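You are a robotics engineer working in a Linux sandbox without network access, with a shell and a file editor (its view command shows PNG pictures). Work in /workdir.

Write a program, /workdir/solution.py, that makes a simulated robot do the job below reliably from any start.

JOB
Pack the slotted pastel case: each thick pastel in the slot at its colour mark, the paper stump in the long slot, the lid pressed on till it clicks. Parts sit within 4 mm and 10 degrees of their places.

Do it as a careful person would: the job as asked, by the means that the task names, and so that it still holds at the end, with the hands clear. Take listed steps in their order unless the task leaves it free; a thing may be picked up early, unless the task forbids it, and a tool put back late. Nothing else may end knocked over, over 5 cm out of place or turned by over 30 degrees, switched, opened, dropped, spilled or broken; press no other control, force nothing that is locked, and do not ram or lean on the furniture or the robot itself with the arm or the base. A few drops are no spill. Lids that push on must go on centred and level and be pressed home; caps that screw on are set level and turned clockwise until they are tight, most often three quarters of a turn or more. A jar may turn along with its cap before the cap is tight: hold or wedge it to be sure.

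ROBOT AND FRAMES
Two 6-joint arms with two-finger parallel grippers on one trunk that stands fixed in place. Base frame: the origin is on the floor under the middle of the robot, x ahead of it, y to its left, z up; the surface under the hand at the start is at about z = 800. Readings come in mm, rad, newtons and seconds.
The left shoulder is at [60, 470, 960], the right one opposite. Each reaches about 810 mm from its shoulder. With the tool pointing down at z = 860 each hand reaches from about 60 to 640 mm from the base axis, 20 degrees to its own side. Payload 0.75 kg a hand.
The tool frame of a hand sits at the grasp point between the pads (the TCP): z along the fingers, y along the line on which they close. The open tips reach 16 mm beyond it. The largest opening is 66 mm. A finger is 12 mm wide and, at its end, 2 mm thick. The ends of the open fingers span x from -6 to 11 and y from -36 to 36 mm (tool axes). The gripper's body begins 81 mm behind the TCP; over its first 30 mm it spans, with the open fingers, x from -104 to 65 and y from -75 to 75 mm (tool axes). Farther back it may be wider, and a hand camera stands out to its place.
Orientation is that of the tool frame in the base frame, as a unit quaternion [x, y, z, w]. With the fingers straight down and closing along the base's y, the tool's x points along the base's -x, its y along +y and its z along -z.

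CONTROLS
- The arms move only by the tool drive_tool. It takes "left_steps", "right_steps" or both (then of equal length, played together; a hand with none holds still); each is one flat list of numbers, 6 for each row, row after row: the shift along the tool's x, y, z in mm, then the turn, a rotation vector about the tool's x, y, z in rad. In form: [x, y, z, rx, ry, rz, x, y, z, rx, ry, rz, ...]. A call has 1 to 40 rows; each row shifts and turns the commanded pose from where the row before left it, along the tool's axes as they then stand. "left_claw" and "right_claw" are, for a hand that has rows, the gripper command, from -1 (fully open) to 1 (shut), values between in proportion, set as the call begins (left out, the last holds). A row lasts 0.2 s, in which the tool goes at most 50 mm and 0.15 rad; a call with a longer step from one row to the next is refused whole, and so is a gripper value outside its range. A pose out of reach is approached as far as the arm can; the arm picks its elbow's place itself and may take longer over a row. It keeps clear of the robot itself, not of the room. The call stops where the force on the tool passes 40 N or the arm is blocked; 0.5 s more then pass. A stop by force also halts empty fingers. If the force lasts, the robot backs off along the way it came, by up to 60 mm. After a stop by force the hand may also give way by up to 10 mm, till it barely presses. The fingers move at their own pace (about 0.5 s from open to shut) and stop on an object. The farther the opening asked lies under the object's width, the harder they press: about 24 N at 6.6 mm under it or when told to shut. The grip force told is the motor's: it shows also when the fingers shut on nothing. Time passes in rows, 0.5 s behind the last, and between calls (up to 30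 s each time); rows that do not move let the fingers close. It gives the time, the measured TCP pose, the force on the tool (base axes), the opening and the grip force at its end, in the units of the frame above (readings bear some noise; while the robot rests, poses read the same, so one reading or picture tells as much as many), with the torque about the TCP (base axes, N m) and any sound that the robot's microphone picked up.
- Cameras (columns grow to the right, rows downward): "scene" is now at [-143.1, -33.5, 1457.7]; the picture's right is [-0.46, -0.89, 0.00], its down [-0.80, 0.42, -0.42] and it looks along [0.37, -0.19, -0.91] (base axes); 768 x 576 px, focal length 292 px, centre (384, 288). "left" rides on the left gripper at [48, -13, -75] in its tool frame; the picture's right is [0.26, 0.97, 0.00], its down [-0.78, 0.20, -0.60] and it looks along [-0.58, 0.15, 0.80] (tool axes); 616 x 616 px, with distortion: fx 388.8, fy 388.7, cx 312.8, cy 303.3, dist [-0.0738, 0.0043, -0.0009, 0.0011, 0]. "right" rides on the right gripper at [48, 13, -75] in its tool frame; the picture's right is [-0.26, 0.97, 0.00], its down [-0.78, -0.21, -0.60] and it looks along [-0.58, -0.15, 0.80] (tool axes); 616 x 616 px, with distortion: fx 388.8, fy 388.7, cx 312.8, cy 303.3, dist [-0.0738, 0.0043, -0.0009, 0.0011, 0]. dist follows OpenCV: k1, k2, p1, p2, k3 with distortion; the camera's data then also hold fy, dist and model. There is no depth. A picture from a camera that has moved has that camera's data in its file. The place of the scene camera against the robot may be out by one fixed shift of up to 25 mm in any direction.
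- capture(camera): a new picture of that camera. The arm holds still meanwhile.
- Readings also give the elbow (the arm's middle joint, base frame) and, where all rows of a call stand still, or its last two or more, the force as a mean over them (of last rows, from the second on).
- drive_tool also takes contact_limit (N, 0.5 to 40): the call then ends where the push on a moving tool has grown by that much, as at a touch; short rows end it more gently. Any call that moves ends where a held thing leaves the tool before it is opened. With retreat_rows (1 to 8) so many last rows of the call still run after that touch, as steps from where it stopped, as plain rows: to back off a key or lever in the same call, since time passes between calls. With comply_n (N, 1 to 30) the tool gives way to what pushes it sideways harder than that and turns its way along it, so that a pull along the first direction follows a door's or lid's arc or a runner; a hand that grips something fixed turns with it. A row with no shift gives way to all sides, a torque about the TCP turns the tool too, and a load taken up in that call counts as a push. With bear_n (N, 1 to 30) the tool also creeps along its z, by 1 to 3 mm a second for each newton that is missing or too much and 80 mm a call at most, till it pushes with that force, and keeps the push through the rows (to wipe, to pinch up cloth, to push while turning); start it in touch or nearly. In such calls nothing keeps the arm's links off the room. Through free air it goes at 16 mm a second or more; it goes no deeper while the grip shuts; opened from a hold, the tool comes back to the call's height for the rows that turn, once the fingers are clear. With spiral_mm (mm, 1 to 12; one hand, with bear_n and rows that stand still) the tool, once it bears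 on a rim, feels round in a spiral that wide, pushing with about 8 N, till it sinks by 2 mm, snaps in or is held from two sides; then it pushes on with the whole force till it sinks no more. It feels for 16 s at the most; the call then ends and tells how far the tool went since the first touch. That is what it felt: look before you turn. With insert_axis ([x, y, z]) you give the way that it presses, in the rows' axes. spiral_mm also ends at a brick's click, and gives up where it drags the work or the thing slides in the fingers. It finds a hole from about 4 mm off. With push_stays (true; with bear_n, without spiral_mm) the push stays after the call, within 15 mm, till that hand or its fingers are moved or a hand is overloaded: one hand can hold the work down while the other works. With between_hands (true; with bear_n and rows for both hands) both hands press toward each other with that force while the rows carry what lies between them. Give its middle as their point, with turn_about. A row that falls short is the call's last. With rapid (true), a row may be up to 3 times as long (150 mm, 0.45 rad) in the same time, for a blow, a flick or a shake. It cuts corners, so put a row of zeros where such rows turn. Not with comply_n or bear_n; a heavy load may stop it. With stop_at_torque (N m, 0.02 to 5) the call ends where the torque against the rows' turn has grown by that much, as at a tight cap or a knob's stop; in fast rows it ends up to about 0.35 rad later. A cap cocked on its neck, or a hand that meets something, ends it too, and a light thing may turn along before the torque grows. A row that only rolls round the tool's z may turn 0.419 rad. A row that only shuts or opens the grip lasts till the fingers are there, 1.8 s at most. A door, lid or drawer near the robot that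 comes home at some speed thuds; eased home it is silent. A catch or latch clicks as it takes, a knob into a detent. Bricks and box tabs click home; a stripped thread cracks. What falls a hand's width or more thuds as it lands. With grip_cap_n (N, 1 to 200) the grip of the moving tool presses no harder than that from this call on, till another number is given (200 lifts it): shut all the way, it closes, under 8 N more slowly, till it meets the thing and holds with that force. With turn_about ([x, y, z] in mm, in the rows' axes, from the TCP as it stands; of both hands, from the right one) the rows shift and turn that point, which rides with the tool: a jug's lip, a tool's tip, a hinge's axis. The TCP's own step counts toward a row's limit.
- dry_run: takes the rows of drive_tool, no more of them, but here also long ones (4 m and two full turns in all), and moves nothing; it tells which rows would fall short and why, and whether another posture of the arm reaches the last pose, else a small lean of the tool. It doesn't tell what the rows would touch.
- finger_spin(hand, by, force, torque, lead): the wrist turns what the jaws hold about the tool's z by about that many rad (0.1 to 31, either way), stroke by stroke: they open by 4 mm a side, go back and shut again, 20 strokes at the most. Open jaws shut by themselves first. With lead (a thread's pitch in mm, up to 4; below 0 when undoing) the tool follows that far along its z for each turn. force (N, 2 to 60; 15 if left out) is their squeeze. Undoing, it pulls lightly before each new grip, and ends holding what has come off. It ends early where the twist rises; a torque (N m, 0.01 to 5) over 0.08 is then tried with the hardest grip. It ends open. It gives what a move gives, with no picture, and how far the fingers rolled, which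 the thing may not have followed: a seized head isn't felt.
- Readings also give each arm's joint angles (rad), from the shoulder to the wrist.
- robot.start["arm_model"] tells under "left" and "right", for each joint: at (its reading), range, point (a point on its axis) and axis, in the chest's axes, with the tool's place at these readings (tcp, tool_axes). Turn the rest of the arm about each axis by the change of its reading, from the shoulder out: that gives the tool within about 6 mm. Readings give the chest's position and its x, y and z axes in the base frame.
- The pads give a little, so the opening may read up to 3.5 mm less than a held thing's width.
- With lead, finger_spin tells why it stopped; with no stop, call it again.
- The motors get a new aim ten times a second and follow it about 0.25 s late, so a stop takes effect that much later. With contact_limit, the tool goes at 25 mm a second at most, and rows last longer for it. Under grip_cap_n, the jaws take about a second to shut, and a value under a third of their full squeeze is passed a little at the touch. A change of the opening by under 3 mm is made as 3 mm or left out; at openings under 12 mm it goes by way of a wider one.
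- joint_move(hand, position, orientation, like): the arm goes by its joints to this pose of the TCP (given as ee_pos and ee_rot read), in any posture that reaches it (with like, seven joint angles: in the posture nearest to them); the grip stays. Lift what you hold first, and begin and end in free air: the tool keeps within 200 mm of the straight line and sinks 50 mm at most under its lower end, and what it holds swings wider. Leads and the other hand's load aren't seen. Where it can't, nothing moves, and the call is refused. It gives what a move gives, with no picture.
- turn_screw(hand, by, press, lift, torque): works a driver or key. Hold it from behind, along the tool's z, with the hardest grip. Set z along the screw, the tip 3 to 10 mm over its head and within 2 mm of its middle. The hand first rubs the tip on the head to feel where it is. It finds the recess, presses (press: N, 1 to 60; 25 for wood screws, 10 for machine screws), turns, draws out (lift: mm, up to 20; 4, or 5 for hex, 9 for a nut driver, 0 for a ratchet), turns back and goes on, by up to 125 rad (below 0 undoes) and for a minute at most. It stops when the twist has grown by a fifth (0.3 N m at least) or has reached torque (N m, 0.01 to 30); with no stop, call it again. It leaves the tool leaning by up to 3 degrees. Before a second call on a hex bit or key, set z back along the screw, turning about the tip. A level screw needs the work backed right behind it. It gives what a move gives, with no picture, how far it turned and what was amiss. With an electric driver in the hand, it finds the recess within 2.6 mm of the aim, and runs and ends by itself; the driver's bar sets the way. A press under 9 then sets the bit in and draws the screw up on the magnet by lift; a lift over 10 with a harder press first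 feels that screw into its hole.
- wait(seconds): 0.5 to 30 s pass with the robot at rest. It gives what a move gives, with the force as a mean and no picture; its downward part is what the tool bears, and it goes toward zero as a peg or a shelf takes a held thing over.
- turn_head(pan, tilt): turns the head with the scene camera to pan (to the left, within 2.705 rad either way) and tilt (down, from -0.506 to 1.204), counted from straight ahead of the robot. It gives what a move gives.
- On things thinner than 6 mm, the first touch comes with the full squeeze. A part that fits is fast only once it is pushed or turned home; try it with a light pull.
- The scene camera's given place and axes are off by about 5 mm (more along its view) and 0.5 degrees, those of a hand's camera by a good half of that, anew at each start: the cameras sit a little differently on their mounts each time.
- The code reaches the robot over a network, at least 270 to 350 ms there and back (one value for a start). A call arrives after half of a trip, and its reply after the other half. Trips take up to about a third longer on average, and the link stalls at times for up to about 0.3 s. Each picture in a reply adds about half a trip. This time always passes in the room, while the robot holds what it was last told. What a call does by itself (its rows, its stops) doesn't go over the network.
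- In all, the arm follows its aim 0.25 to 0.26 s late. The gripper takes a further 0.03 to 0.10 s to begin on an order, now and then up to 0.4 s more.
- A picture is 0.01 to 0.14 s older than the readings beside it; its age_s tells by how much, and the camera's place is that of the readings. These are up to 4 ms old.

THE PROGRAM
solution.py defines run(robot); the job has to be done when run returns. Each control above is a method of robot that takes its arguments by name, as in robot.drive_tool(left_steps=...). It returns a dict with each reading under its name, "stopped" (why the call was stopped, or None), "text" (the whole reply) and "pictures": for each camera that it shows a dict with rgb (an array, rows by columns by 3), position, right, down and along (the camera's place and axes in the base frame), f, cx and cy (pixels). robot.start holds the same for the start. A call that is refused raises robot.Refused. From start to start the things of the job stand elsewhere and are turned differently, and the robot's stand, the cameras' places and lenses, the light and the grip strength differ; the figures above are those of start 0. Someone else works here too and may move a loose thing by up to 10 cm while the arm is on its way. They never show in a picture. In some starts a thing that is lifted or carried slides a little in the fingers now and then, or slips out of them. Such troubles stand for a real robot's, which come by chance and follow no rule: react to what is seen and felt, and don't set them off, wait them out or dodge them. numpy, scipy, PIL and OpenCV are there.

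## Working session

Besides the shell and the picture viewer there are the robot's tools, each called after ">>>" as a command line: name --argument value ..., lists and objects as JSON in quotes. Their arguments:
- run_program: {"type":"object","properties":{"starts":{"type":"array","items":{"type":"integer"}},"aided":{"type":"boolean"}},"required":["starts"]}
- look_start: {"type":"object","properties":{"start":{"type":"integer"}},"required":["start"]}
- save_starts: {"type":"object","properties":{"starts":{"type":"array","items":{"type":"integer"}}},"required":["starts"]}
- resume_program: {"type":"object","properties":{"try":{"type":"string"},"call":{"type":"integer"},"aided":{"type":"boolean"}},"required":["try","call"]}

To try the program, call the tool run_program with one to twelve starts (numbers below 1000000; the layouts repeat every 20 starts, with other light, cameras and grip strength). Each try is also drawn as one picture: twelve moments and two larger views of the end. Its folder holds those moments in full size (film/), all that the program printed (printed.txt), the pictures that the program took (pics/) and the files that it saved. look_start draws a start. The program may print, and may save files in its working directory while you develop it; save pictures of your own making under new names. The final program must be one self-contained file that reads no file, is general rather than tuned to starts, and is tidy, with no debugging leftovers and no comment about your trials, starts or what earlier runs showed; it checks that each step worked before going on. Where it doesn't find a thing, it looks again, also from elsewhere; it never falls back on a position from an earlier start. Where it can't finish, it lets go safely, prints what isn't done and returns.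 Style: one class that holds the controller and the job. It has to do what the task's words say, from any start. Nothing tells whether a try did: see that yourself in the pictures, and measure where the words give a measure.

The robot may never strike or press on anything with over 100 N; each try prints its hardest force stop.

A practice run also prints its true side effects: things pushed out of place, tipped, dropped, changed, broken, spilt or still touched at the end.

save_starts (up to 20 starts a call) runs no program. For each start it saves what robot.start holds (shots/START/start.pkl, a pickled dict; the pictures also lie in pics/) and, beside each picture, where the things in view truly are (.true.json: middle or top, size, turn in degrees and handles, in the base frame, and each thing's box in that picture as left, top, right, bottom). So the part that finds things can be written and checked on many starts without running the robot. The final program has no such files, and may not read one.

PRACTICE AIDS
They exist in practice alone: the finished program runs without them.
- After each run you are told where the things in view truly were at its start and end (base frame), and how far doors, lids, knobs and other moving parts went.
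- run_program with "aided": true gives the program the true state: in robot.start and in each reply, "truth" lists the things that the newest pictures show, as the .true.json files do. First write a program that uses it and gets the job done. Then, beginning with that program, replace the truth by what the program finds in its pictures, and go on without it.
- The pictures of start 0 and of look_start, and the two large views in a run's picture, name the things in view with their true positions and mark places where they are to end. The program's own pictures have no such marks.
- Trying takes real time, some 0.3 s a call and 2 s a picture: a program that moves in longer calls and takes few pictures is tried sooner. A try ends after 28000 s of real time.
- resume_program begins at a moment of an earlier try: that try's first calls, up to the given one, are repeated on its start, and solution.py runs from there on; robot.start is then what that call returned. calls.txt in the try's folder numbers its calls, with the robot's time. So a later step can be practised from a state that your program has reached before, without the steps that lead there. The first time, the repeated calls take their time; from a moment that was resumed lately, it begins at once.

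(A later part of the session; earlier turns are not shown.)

>>> run_program --starts '[120,134,137,122,131,132,124,125]' --aided true

```text
start 120: the program ran to its end; ended at 1208 s after 705 calls; force stops 0; side effects: none; picture: runs/012_start120/film.png
truly, at the start (base frame, mm): slotted pastel case middle [388.0, -211.0, 810.0], turned -90.0 degrees; thick cream pastel middle [321.0, 39.0, 814.0], turned -6.0 degrees; thick yellow pastel middle [412.0, 186.0, 814.0], turned -6.0 degrees; thick pink pastel middle [395.0, 31.0, 814.0], turned -6.0 degrees; thick orange pastel middle [339.0, 194.0, 814.0], turned -6.0 degrees; thick red pastel middle [334.0, 155.0, 814.0], turned -6.0 degrees; thick brown pastel middle [326.0, 78.0, 814.0], turned -6.0 degrees; thick white pastel middle [403.0, 109.0, 814.0], turned -6.0 degrees; thick grey pastel middle [421.0, 147.0, 814.0], turned 177.0 degrees; thick teal pastel middle [330.0, 117.0, 814.0], turned -6.0 degrees; thick blue pastel middle [317.0, 0.0, 814.0], turned -6.0 degrees; thick purple pastel middle [399.0, 70.0, 814.0], turned -6.0 degrees; thick black pastel middle [390.0, -8.0, 814.0], turned -6.0 degrees; thick paper stump middle [380.0, 231.0, 814.0], turned -6.0 degrees; pastel case lid middle [355.0, -507.0, 821.0], turned -87.0 degrees; ribbed sorting board middle [367.0, 113.0, 805.0], turned -96.0 degrees
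truly, at the end (base frame, mm): slotted pastel case middle [388.0, -211.0, 810.0], turned -89.0 degrees; thick cream pastel middle [344.0, -104.0, 817.0], turned 1.0 degrees; thick yellow pastel middle [339.0, -139.0, 824.0], turned 3.0 degrees; thick pink pastel middle [347.0, -173.0, 818.0], turned 0.0 degrees; thick orange pastel middle [350.0, -209.0, 817.0], turned 0.0 degrees; thick red pastel middle [348.0, -247.0, 818.0], turned 0.0 degrees; thick brown pastel middle [339.0, -283.0, 824.0], turned 3.0 degrees; thick white pastel middle [428.0, -101.0, 817.0], turned 2.0 degrees; thick grey pastel middle [428.0, -140.0, 818.0], turned -179.0 degrees; thick teal pastel middle [426.0, -175.0, 817.0], turned -4.0 degrees; thick blue pastel middle [428.0, -209.0, 817.0], turned 0.0 degrees; thick purple pastel middle [428.0, -249.0, 817.0], turned 0.0 degrees; thick black pastel middle [429.0, -283.0, 817.0], turned 1.0 degrees; thick paper stump middle [397.0, -319.0, 819.0], turned 0.0 degrees; pastel case lid middle [355.0, -507.0, 821.0], turned -87.0 degrees; oak moulding sample middle [530.0, -145.0, 805.0], turned 108.0 degrees
cpu 96 pics 182 clock 1207

start 134: the program ran to its end; ended at 1148 s after 693 calls; force stops 0; side effects: none; picture: runs/012_start134/film.png
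truly, at the start (base frame, mm): slotted pastel case middle [487.0, -195.0, 810.0], turned 86.0 degrees; thick cream pastel middle [450.0, 27.0, 814.0], turned 2.0 degrees; thick yellow pastel middle [517.0, 186.0, 814.0], turned 2.0 degrees; thick pink pastel middle [524.0, 30.0, 814.0], turned 2.0 degrees; thick orange pastel middle [443.0, 183.0, 814.0], turned 2.0 degrees; thick red pastel middle [445.0, 144.0, 814.0], turned 2.0 degrees; thick brown pastel middle [448.0, 66.0, 814.0], turned 2.0 degrees; thick white pastel middle [520.0, 108.0, 814.0], turned 2.0 degrees; thick grey pastel middle [519.0, 147.0, 814.0], turned 2.0 degrees; thick teal pastel middle [446.0, 105.0, 814.0], turned 2.0 degrees; thick blue pastel middle [451.0, -12.0, 814.0], turned 2.0 degrees; thick purple pastel middle [522.0, 69.0, 814.0], turned 2.0 degrees; thick black pastel middle [525.0, -9.0, 814.0], turned 2.0 degrees; thick paper stump middle [478.0, 225.0, 814.0], turned 2.0 degrees; pastel case lid middle [506.0, -502.0, 821.0], turned 84.0 degrees; ribbed sorting board middle [483.0, 106.0, 805.0], turned -88.0 degrees
truly, at the end (base frame, mm): slotted pastel case middle [487.0, -195.0, 810.0], turned 86.0 degrees; thick cream pastel middle [513.0, -307.0, 821.0], turned 0.0 degrees; thick yellow pastel middle [526.0, -270.0, 823.0], turned -4.0 degrees; thick pink pastel middle [526.0, -233.0, 817.0], turned -3.0 degrees; thick orange pastel middle [525.0, -198.0, 817.0], turned -2.0 degrees; thick red pastel middle [529.0, -165.0, 818.0], turned -4.0 degrees; thick brown pastel middle [526.0, -125.0, 822.0], turned -1.0 degrees; thick white pastel middle [441.0, -300.0, 818.0], turned -4.0 degrees; thick grey pastel middle [440.0, -266.0, 818.0], turned -4.0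 degrees; thick teal pastel middle [443.0, -226.0, 817.0], turned 0.0 degrees; thick blue pastel middle [453.0, -191.0, 821.0], turned -4.0 degrees; thick purple pastel middle [447.0, -159.0, 817.0], turned -4.0 degrees; thick black pastel middle [451.0, -120.0, 817.0], turned 1.0 degrees; thick paper stump middle [498.0, -86.0, 817.0], turned -4.0 degrees; pastel case lid middle [506.0, -502.0, 821.0], turned 84.0 degrees; oak moulding sample middle [680.0, -145.0, 805.0], turned 108.0 degrees
!! 119 stopped in row 2 (left hand): the held thing left the tool; the commanded pose is now the measured one
cpu 100 pics 186 clock 1147

start 137: the program ran to its end; ended at 1189 s after 719 calls; force stops 0; side effects: none; picture: runs/012_start137/film.png
truly, at the start (base frame, mm): slotted pastel case middle [372.0, -154.0, 810.0], turned -98.0 degrees; thick cream pastel middle [303.0, 83.0, 814.0], turned -5.0 degrees; thick yellow pastel middle [391.0, 231.0, 814.0], turned -5.0 degrees; thick pink pastel middle [376.0, 76.0, 814.0], turned -5.0 degrees; thick orange pastel middle [317.0, 238.0, 814.0], turned -5.0 degrees; thick red pastel middle [313.0, 199.0, 814.0], turned -5.0 degrees; thick brown pastel middle [306.0, 122.0, 814.0], turned -5.0 degrees; thick white pastel middle [383.0, 154.0, 814.0], turned -5.0 degrees; thick grey pastel middle [387.0, 193.0, 814.0], turned -5.0 degrees; thick teal pastel middle [309.0, 161.0, 814.0], turned -5.0 degrees; thick blue pastel middle [299.0, 44.0, 814.0], turned -5.0 degrees; thick purple pastel middle [380.0, 115.0, 814.0], turned -5.0 degrees; thick black pastel middle [419.0, 28.0, 812.0], turned -30.0 degrees; thick paper stump middle [357.0, 276.0, 814.0], turned -5.0 degrees; pastel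 case lid middle [389.0, -460.0, 821.0], turned -93.0 degrees; ribbed sorting board middle [346.0, 157.0, 805.0], turned -95.0 degrees
truly, at the end (base frame, mm): slotted pastel case middle [372.0, -154.0, 810.0], turned -98.0 degrees; thick cream pastel middle [354.0, -42.0, 821.0], turned -7.0 degrees; thick yellow pastel middle [341.0, -77.0, 817.0], turned 0.0 degrees; thick pink pastel middle [338.0, -115.0, 817.0], turned -8.0 degrees; thick orange pastel middle [336.0, -148.0, 817.0], turned -4.0 degrees; thick red pastel middle [325.0, -185.0, 817.0], turned -7.0 degrees; thick brown pastel middle [316.0, -219.0, 823.0], turned -6.0 degrees; thick white pastel middle [429.0, -52.0, 818.0], turned -6.0 degrees; thick grey pastel middle [419.0, -88.0, 818.0], turned -4.0 degrees; thick teal pastel middle [417.0, -124.0, 817.0], turned -5.0 degrees; thick blue pastel middle [418.0, -159.0, 823.0], turned -6.0 degrees; thick purple pastel middle [404.0, -196.0, 817.0], turned -8.0 degrees; thick black pastel middle [402.0, -228.0, 817.0], turned -7.0 degrees; thick paper stump middle [358.0, -260.0, 817.0], turned -7.0 degrees; pastel case lid middle [389.0, -460.0, 821.0], turned -93.0 degrees; oak moulding sample middle [530.0, -95.0, 805.0], turned 108.0 degrees
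cpu 96 pics 182 clock 1189

start 122: the program ran to its end; ended at 484 s after 272 calls; force stops 5, the hardest at 42 N; side effects: none; picture: runs/012_start122/film.png
truly, at the start (base frame, mm): slotted pastel case middle [338.0, -163.0, 810.0], turned -87.0 degrees; thick cream pastel middle [314.0, 96.0, 814.0], turned 6.0 degrees; thick yellow pastel middle [369.0, 260.0, 814.0], turned 7.0 degrees; thick pink pastel middle [445.0, 60.0, 811.0], turned -41.0 degrees; thick orange pastel middle [296.0, 252.0, 814.0], turned 7.0 degrees; thick red pastel middle [300.0, 213.0, 814.0], turned 7.0 degrees; thick brown pastel middle [309.0, 135.0, 814.0], turned 7.0 degrees; thick white pastel middle [378.0, 182.0, 814.0], turned 7.0 degrees; thick grey pastel middle [374.0, 221.0, 814.0], turned 7.0 degrees; thick teal pastel middle [304.0, 174.0, 814.0], turned 7.0 degrees; thick blue pastel middle [318.0, 58.0, 814.0], turned 7.0 degrees; thick purple pastel middle [383.0, 144.0, 814.0], turned 7.0 degrees; thick black pastel middle [346.0, 11.0, 808.0], turned 172.0 degrees; thick paper stump middle [328.0, 296.0, 814.0], turned 7.0 degrees; pastel case lid middle [338.0, -458.0, 821.0], turned -92.0 degrees; ribbed sorting board middle [341.0, 178.0, 805.0], turned -83.0 degrees
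truly, at the end (base frame, mm): slotted pastel case middle [406.0, -153.0, 810.0], turned -84.0 degrees; thick cream pastel middle [314.0, 96.0, 814.0], turned 6.0 degrees; thick yellow pastel middle [369.0, 260.0, 814.0], turned 7.0 degrees; thick pink pastel middle [445.0, 60.0, 811.0], turned -41.0 degrees; thick orange pastel middle [296.0, 252.0, 814.0], turned 7.0 degrees; thick red pastel middle [300.0, 213.0, 814.0], turned 7.0 degrees; thick brown pastel middle [309.0, 135.0, 814.0], turned 7.0 degrees; thick white pastel middle [378.0, 182.0, 814.0], turned 7.0 degrees; thick grey pastel middle [374.0, 221.0, 814.0], turned 7.0 degrees; thick teal pastel middle [304.0, 174.0, 814.0], turned 7.0 degrees; thick blue pastel middle [318.0, 58.0, 814.0], turned 7.0 degrees; thick purple pastel middle [383.0, 144.0, 814.0], turned 7.0 degrees; thick black pastel middle [346.0, 11.0, 808.0], turned 172.0 degrees; thick paper stump middle [328.0, 296.0, 814.0], turned 7.0 degrees; pastel case lid middle [406.0, -153.0, 838.0], turned -84.0 degrees; graphite stick middle [521.0, -141.0, 803.0], turned 122.0 degrees
!! 26 stopped in row 4 (right hand): the force on the tool passed its limit at 42 N (the readings are from after the
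!! 36 stopped in row 5 (right hand): the force on the tool passed its limit at 42 N (the readings are from after the
!! 42 stopped in row 6 (right hand): the held thing left the tool; the commanded pose is now the measured one
!! 52 stopped in row 4 (right hand): the force on the tool passed its limit at 41 N (the readings are from after the
!! 62 stopped in row 2 (right hand): the force on the tool passed its limit at 42 N (the readings are from after the
!! 72 stopped in row 1 (right hand): the force on the tool passed its limit at 40 N (the readings are from after the
cpu 13 pics 73 clock 484

start 131: the program ran to its end; ended at 203 s after 113 calls; force stops 1, the hardest at 45 N; side effects: none; picture: runs/012_start131/film.png
truly, at the start (base frame, mm): slotted pastel case middle [488.0, -161.0, 810.0], turned -98.0 degrees; thick cream pastel middle [393.0, 102.0, 814.0], turned 0.0 degrees; thick yellow pastel middle [466.0, 258.0, 814.0], turned 0.0 degrees; thick pink pastel middle [467.0, 102.0, 814.0], turned 0.0 degrees; thick orange pastel middle [392.0, 258.0, 814.0], turned 0.0 degrees; thick red pastel middle [392.0, 219.0, 814.0], turned 0.0 degrees; thick brown pastel middle [392.0, 141.0, 814.0], turned 0.0 degrees; thick white pastel middle [466.0, 180.0, 814.0], turned 0.0 degrees; thick grey pastel middle [466.0, 219.0, 814.0], turned 0.0 degrees; thick teal pastel middle [392.0, 180.0, 814.0], turned 0.0 degrees; thick blue pastel middle [393.0, 63.0, 814.0], turned 0.0 degrees; thick purple pastel middle [467.0, 141.0, 814.0], turned 0.0 degrees; thick black pastel middle [489.0, 31.0, 808.0], turned 178.0 degrees; thick paper stump middle [429.0, 299.0, 814.0], turned 0.0 degrees; pastel case lid middle [490.0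, -460.0, 821.0], turned -90.0 degrees; ribbed sorting board middle [429.0, 180.0, 805.0], turned -90.0 degrees
truly, at the end (base frame, mm): slotted pastel case middle [487.0, -160.0, 810.0], turned -98.0 degrees; thick cream pastel middle [393.0, 102.0, 814.0], turned 0.0 degrees; thick yellow pastel middle [466.0, 258.0, 814.0], turned 0.0 degrees; thick pink pastel middle [467.0, 102.0, 814.0], turned 0.0 degrees; thick orange pastel middle [392.0, 258.0, 814.0], turned 0.0 degrees; thick red pastel middle [392.0, 219.0, 814.0], turned 0.0 degrees; thick brown pastel middle [392.0, 141.0, 814.0], turned 0.0 degrees; thick white pastel middle [466.0, 180.0, 814.0], turned 0.0 degrees; thick grey pastel middle [466.0, 219.0, 814.0], turned 0.0 degrees; thick teal pastel middle [392.0, 180.0, 814.0], turned 0.0 degrees; thick blue pastel middle [393.0, 63.0, 814.0], turned 0.0 degrees; thick purple pastel middle [467.0, 141.0, 814.0], turned 0.0 degrees; thick black pastel middle [489.0, 31.0, 808.0], turned 178.0 degrees; thick paper stump middle [429.0, 299.0, 814.0], turned 0.0 degrees; pastel case lid middle [487.0, -160.0, 838.0], turned -98.0 degrees; graphite stick middle [621.0, -141.0, 803.0], turned 122.0 degrees
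!! 26 stopped in row 3 (right hand): the force on the tool passed its limit at 45 N (the readings are from after the
cpu 7 pics 37 clock 202

start 132: the program ran to its end; ended at 405 s after 218 calls; force stops 3, the hardest at 43 N; side effects: none; picture: runs/012_start132/film.png
truly, at the start (base frame, mm): slotted pastel case middle [402.0, -106.0, 810.0], turned 84.0 degrees; thick cream pastel middle [373.0, 137.0, 814.0], turned 0.0 degrees; thick yellow pastel middle [499.0, 289.0, 811.0], turned -4.0 degrees; thick pink pastel middle [447.0, 137.0, 814.0], turned 0.0 degrees; thick orange pastel middle [373.0, 293.0, 814.0], turned 0.0 degrees; thick red pastel middle [373.0, 254.0, 814.0], turned 0.0 degrees; thick brown pastel middle [373.0, 176.0, 814.0], turned 0.0 degrees; thick white pastel middle [447.0, 215.0, 814.0], turned 0.0 degrees; thick grey pastel middle [447.0, 254.0, 814.0], turned 0.0 degrees; thick teal pastel middle [323.0, 220.0, 808.0], turned -99.0 degrees; thick blue pastel middle [373.0, 98.0, 814.0], turned 0.0 degrees; thick purple pastel middle [447.0, 176.0, 814.0], turned 0.0 degrees; thick black pastel middle [500.0, 81.0, 808.0], turned -118.0 degrees; thick paper stump middle [410.0, 334.0, 814.0], turned 0.0 degrees; pastel case lid middle [431.0, -417.0, 821.0], turned -86.0 degrees; ribbed sorting board middle [410.0, 215.0, 805.0], turned -90.0 degrees
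truly, at the end (base frame, mm): slotted pastel case middle [402.0, -106.0, 810.0], turned 84.0 degrees; thick cream pastel middle [373.0, 137.0, 814.0], turned 0.0 degrees; thick yellow pastel middle [499.0, 289.0, 811.0], turned -4.0 degrees; thick pink pastel middle [447.0, 137.0, 814.0], turned 0.0 degrees; thick orange pastel middle [373.0, 293.0, 814.0], turned 0.0 degrees; thick red pastel middle [373.0, 254.0, 814.0], turned 0.0 degrees; thick brown pastel middle [373.0, 176.0, 814.0], turned 0.0 degrees; thick white pastel middle [447.0, 215.0, 814.0], turned 0.0 degrees; thick grey pastel middle [447.0, 254.0, 814.0], turned 0.0 degrees; thick teal pastel middle [323.0, 220.0, 808.0], turned -99.0 degrees; thick blue pastel middle [373.0, 98.0, 814.0], turned 0.0 degrees; thick purple pastel middle [447.0, 176.0, 814.0], turned 0.0 degrees; thick black pastel middle [500.0, 81.0, 808.0], turned -118.0 degrees; thick paper stump middle [410.0, 334.0, 814.0], turned 0.0 degrees; pastel case lid middle [402.0, -106.0, 838.0], turned -96.0 degrees; graphite stick middle [571.0, -91.0, 803.0], turned 122.0 degrees
!! 31 stopped in row 5 (right hand): the force on the tool passed its limit at 42 N (the readings are from after the
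!! 41 stopped in row 3 (right hand): the force on the tool passed its limit at 43 N (the readings are from after the
!! 51 stopped in row 3 (right hand): the force on the tool passed its limit at 42 N (the readings are from after the
cpu 11 pics 62 clock 404

start 124: the program ran to its end; ended at 1308 s after 741 calls; force stops 0; side effects: none; picture: runs/012_start124/film.png
truly, at the start (base frame, mm): slotted pastel case middle [462.0, -161.0, 810.0], turned -97.0 degrees; thick cream pastel middle [392.0, 91.0, 814.0], turned -7.0 degrees; thick yellow pastel middle [484.0, 238.0, 814.0], turned -7.0 degrees; thick pink pastel middle [466.0, 83.0, 814.0], turned -7.0 degrees; thick orange pastel middle [411.0, 246.0, 814.0], turned -7.0 degrees; thick red pastel middle [406.0, 207.0, 814.0], turned -7.0 degrees; thick brown pastel middle [397.0, 130.0, 814.0], turned -7.0 degrees; thick white pastel middle [474.0, 160.0, 814.0], turned -7.0 degrees; thick grey pastel middle [523.0, 196.0, 813.0], turned -3.0 degrees; thick teal pastel middle [401.0, 169.0, 814.0], turned -7.0 degrees; thick blue pastel middle [366.0, -6.0, 808.0], turned 157.0 degrees; thick purple pastel middle [470.0, 121.0, 814.0], turned -7.0 degrees; thick black pastel middle [484.0, -17.0, 808.0], turned 173.0 degrees; thick paper stump middle [452.0, 283.0, 814.0], turned -7.0 degrees; pastel case lid middle [468.0, -468.0, 821.0], turned -88.0 degrees; ribbed sorting board middle [438.0, 165.0, 805.0], turned -97.0 degrees
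truly, at the end (base frame, mm): slotted pastel case middle [462.0, -161.0, 810.0], turned -97.0 degrees; thick cream pastel middle [437.0, -48.0, 817.0], turned -9.0 degrees; thick yellow pastel middle [431.0, -84.0, 817.0], turned -8.0 degrees; thick pink pastel middle [424.0, -120.0, 817.0], turned -7.0 degrees; thick orange pastel middle [424.0, -159.0, 818.0], turned -7.0 degrees; thick red pastel middle [419.0, -193.0, 817.0], turned -7.0 degrees; thick brown pastel middle [417.0, -228.0, 818.0], turned 0.0 degrees; pastel case lid middle [462.0, -161.0, 838.0], turned -97.0 degrees; ribbed sorting board middle [439.0, 161.0, 805.0], turned -96.0 degrees; cream pastel middle [638.0, -374.0, 807.0], turned -52.0 degrees; graphite stick middle [621.0, -141.0, 803.0], turned 122.0 degrees; blank pastel card middle [705.0, 295.0, 803.0], turned -88.0 degrees; oak moulding sample middle [630.0, -95.0, 805.0], turned 108.0 degrees
The case is packed and shut.
cpu 100 pics 161 clock 1308

start 125: the program ran to its end; ended at 1104 s after 621 calls; force stops 0; side effects: none; picture: runs/012_start125/film.png
truly, at the start (base frame, mm): slotted pastel case middle [356.0, -194.0, 810.0], turned -95.0 degrees; thick cream pastel middle [317.0, 57.0, 814.0], turned 0.0 degrees; thick yellow pastel middle [390.0, 213.0, 814.0], turned 0.0 degrees; thick pink pastel middle [390.0, 57.0, 814.0], turned 0.0 degrees; thick orange pastel middle [316.0, 213.0, 814.0], turned 0.0 degrees; thick red pastel middle [316.0, 174.0, 814.0], turned 0.0 degrees; thick brown pastel middle [316.0, 96.0, 814.0], turned 0.0 degrees; thick white pastel middle [449.0, 143.0, 808.0], turned 82.0 degrees; thick grey pastel middle [390.0, 174.0, 814.0], turned 0.0 degrees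; thick teal pastel middle [316.0, 135.0, 814.0], turned 0.0 degrees; thick blue pastel middle [330.0, -38.0, 808.0], turned 180.0 degrees; thick purple pastel middle [390.0, 96.0, 814.0], turned 0.0 degrees; thick black pastel middle [390.0, 18.0, 814.0], turned 0.0 degrees; thick paper stump middle [353.0, 254.0, 814.0], turned 0.0 degrees; pastel case lid middle [387.0, -520.0, 821.0], turned -96.0 degrees; graphite stick middle [521.0, -191.0, 803.0], turned 122.0 degrees
truly, at the end (base frame, mm): slotted pastel case middle [410.0, -232.0, 810.0], turned -96.0 degrees; thick cream pastel middle [381.0, -119.0, 817.0], turned -6.0 degrees; thick yellow pastel middle [377.0, -157.0, 817.0], turned -9.0 degrees; thick pink pastel middle [371.0, -193.0, 817.0], turned -8.0 degrees; thick orange pastel middle [371.0, -225.0, 817.0], turned -6.0 degrees; thick red pastel middle [370.0, -261.0, 817.0], turned -5.0 degrees; thick brown pastel middle [366.0, -299.0, 818.0], turned -5.0 degrees; pastel case lid middle [410.0, -232.0, 838.0], turned -96.0 degrees; ribbed sorting board middle [354.0, 138.0, 805.0], turned -90.0 degrees; cream pastel middle [538.0, -424.0, 807.0], turned -52.0 degrees; oak moulding sample middle [530.0, -145.0, 805.0], turned 108.0 degrees; blank pastel card middle [605.0, 245.0, 803.0], turned -88.0 degrees; walnut moulding sample middle [576.0, -149.0, 805.0], turned 108.0 degrees; sunset painting middle [631.0, -402.0, 808.0], turned -63.0 degrees; microfibre cloth middle [630.0, 473.0, 811.0], its own corners [[548.0, 551.0, 803.0], [546.0, 540.0, 809.0], [534.0, 534.0, 812.0], [555.0, 552.0, 820.0]], 27% lying open; sanding block middle [622.0, -154.0, 810.0], turned -89.0 degrees
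The case is packed and shut.
cpu 94 pics 149 clock 1104
```

```bash
cd /workdir && ls && wc -l src/*.py && cat build.sh && ls runs | tail -30
```

```text
ba.py
base_probe.py
build.sh
ed.py
fit2.py
fit3.py
fitcase.py
g.py
gen.py
kd.pkl
kfit.py
kfit2.py
kin.py
mont.py
pics
q.py
rp.py
runs
shots
solution.py
src
start0
t1.py
t10.py
t11.py
t12.py
t13.py
t14.py
t15.py
t16.py
t17.py
t18.py
t19.py
t2.py
t20.py
t21.py
t22.py
t23.py
t24.py
t25.py
t26.py
t27.py
t28.py
t29.py
t3.py
t30.py
t31.py
t32.py
t33.py
t4.py
t40.py
t41.py
t42.py
t43.py
t44.py
t45.py
t46.py
t47.py
t48.py
t5.py
t6.py
t7.py
t8.py
t9.py
t_plan.py
t_sum.py
t_sum2.py
zoom.py
   469 src/a_geometry.py
   237 src/b_rods.py
   372 src/c_control.py
   158 src/c_stock.py
   302 src/d_rods.py
   173 src/e_job.py
    70 src/y_dev.py
    38 src/z_aided.py
    33 src/z_exp.py
    21 src/z_fric.py
    32 src/z_lid.py
     1 src/z_none.py
     5 src/z_run.py
    20 src/z_test.py
  1931 total
cat src/a_*.py src/b_*.py src/c_*.py src/d_*.py src/e_*.py src/y_dev.py ${1:-src/z_test.py} > solution.py 2>/dev/null; python3 -c "import solution"
005_start0
005_start16
006_start8
007_start25
007_start32
007_start36
008_start8
009_start42
009_start45
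009_start50
009_start55
009_start56
009_start57
010_start100
011_start102
011_start104
011_start105
011_start106
011_start111
011_start112
011_start114
011_start117
012_start120
012_start122
012_start124
012_start125
012_start131
012_start132
012_start134
012_start137
```

```bash
cd /workdir && cat src/e_job.py
```

```text
    # ------------------------------------------------------------ the lid

    def handle(self, name, lift=0.0):
        """Where the fingers take the lid's handle, and its axis, with the lid lying free or on the case."""
        frame = self.frame(name)
        height = LID_GRIP_Z + lift + LID_SEAT_Z * (name == "case")
        return apply(frame, height * Z), frame[:3, 0] * np.sign(frame[1, 0])

    def lid_grip(self):
        """The most upright grip on the handle with which the arm reaches both the lid and the case."""
        for pitch in np.radians((0, 10, 20, 28, 35, 42)):
            grip = make_grip(0, pitch, 7)
            tools = [tool_for(grip, *self.handle(name, lift)) for name in ("lid", "case") for lift in (-5, 40)]
            if max(self.stretch(LID_HAND, tool) for tool in tools) < MAX_STRETCH - 8:
                return grip
        raise Setback("the lid or the case is out of reach")

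    def take_lid(self):
        hand = LID_HAND
        self.confirm(hand, "lid")
        grip = self.lid_grip()
        for name, back in (("case", 110), ("lid", 110), ("lid", 35), ("lid", 25)):
            self.travel(hand, backed(tool_for(grip, *self.handle(name)), back), opening=FULL_OPENING)
            if name not in self.look(hand, name).fits and back != 25:
                raise Setback(f"the {name} is not where it was")
        tool = tool_for(grip, *self.handle("lid"))
        self.reach(hand, tool, opening=34)
        self.set_fingers(hand, 0, grip_cap_n=200)
        if not self.holding(hand):
            raise Setback("the fingers missed the lid's handle")
        local, (centre, axis) = invert(self.tool(hand)), self.handle("lid")
        axis = unit(local[:3, :3] @ axis * [1, 0, 1])
        self.arms[hand].grip = SimpleNamespace(centre=apply(local, centre) * [1, 0, 1], axis=axis)
        self.move(hand, shifted(tool, (LID_SEAT_Z + LID_LIFT) * Z), speed=10)
        self.measure_lid()

    def held_lid(self):
        """The lid's frame within the tool's."""
        grip = self.arms[LID_HAND].grip
        axes = FINGERS_DOWN @ frame_along(FINGERS_DOWN @ grip.axis)
        return pose(axes, grip.centre - LID_GRIP_Z * axes[:, 2])

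    def measure_lid(self):
        """See how the lid sits in the fingers."""
        hand = LID_HAND
        if not self.holding(hand):
            raise Setback("the lid slipped out of the fingers")
        rods, self.rods = self.rods, []
        view, self.rods = self.look(hand), rods
        lid = fit_held_lid(view, self.mount(hand), self.held_lid())
        if lid is None:
            raise Setback("the lid does not show as it should in the fingers")
        self.arms[hand].grip = SimpleNamespace(centre=apply(lid, LID_GRIP_Z * Z), axis=lid[:3, 0])

    def case_under_lid(self):
        """Whether the free hand's camera finds the case under the lid that is held over it."""
        hand, (centre, axis) = OTHER[LID_HAND], self.handle("case", -30)
        corners = list(product((-CASE_HALF[0], CASE_HALF[0]), (-CASE_HALF[1], CASE_HALF[1]), (0, LID_Z)))
        for pitch, roll in ((0.3, -0.65), (0.45, -0.4)):
            self.travel(hand, self.viewpoint(hand, centre + 70 * axis, 270, pitch, 0, roll, ahead=-0.3), opening=FULL_OPENING)
            view = self.look(hand)
            hide(view, apply(invert(view.camera) @ self.tool(LID_HAND) @ self.held_lid(), corners))
            fit = self.fit_thing(view, "case")
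            if fit.good and fit.corner:
                return True
        return False

    def lid_over(self, name, lift):
        return tool_for(self.arms[LID_HAND].grip, *self.handle(name, lift))

    def press_lid(self):
        """Push the lid down, harder and harder, till it is heard to click."""
        hand, arm = LID_HAND, self.arms[LID_HAND]
        for _ in range(14):
            stopped = self.drive(hand, [shifted(arm.command, -1.5 * min(row, 3) * Z) for row in range(1, 6)])
            if "snap" in self.heard:
                return True
            if stopped:
                break
        return False

    def close_lid(self):
        hand = LID_HAND
        self.take_lid()
        self.move(hand, self.lid_over("case", LID_LIFT), speed=18)
        self.measure_lid()
        self.settle(hand, self.lid_over("case", LID_LIFT), within=1.5)
        if not self.case_under_lid():
            raise Setback("the case is not under the lid")
        self.move(hand, self.lid_over("case", 9), speed=4)
        self.measure_lid()
        self.settle(hand, self.lid_over("case", 9), within=0.5)
        self.heard = ""
        self.move(hand, self.lid_over("case", -2), speed=3)
        if not self.press_lid():
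            raise Setback("the lid did not click")
        self.lid_closed = True
        self.move(hand, self.tool(hand))
        self.let_go(hand, 40)

    # ------------------------------------------------------------ the job

    def pack_rods(self):
        """Take each loose rod to its slot, the stump last; one that blocks a slot makes way first."""
        while len(self.packed()) < len(self.rods):
            loose = sorted((rod for rod in self.rods if not rod.packed),
                           key=lambda rod: (rod.support != "case", NAMES.index(rod.name)))
            ready = [rod for rod in loose if self.vacant(SLOTS[rod.name], rod)]
            if ready:
                self.transfer(ready[0], SLOTS[ready[0].name])
            else:
                self.transfer(loose[0], self.free_grooves(loose[0])[0])

    def set_down(self, hand):
        """Lay down what a hand holds: the lid where it came from, a rod in a groove or slot within reach."""
        arm = self.arms[hand]
        if arm.load is None:
            self.travel(hand, self.lid_over("lid", 10), height=LID_GRIP_Z + LID_SEAT_Z + LID_LIFT, speed=15)
            self.move(hand, self.lid_over("lid", 0.5), speed=4)
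            return self.let_go(hand, 40)
        own = [SLOTS[arm.load.name]] if self.vacant(SLOTS[arm.load.name], arm.load) else []
        for place in own + self.free_grooves(arm.load):
            if self.placing(hand, arm.load, arm.grip, place):
                return self.put(hand, place)
        self.lower_and_open(hand)

    def lower_and_open(self, hand):
        tool = self.tool(hand)
        below = apply(tool, self.arms[hand].grip.centre)
        height = self.heights(below[None], self.arms[hand].load, 25)[0] + (12 if self.arms[hand].load else LID_GRIP_Z)
        self.move(hand, shifted(tool, (height - below[2]) * Z), speed=8)
        self.let_go(hand, 30)

    def recover(self):
        """After a setback: draw the empty hands back, lay down what is still held, and clear the view."""
        for hand in sorted(HANDS, key=lambda hand: self.arms[hand].grip is not None and self.holding(hand)):
            arm = self.arms[hand]
            try:
                if arm.grip is not None and self.holding(hand):
                    self.move(hand, shifted(self.tool(hand), 15 * Z), speed=8)
                    self.set_down(hand)
                elif self.tool(hand)[2, 3] < self.table + 120:
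                    self.let_go(hand, max(26, self.opening(hand)))
                arm.grip = arm.load = None
                self.park(hand)
            except Setback as trouble:
                print(f"While clearing up, {trouble}.")

    def attempt(self, number):
        if not np.isfinite(self.far_limit):
            self.prepare()
        self.take_stock(yaw=(0.0, 0.35, -0.35)[number % 3])
        if len(self.packed()) < len(self.rods):
            self.pack_rods()
            self.inspect()
        if len(self.packed()) < len(NAMES):
            raise Setback("not all rods are in their slots")
        self.close_lid()

    def do_job(self):
        for number in range(ATTEMPTS):
            try:
                if not self.lid_closed:
                    self.attempt(number)
            except Setback as trouble:
                print(f"Setback: {trouble}.")
                self.recover()
        for hand in HANDS:
            self.park(hand)
        missing = [name for name in NAMES if name not in self.packed()]
        print("The case is packed and shut." if self.lid_closed else
              f"Not done: the lid is not on; not in their slots: {', '.join(missing) or 'none'}.")
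```

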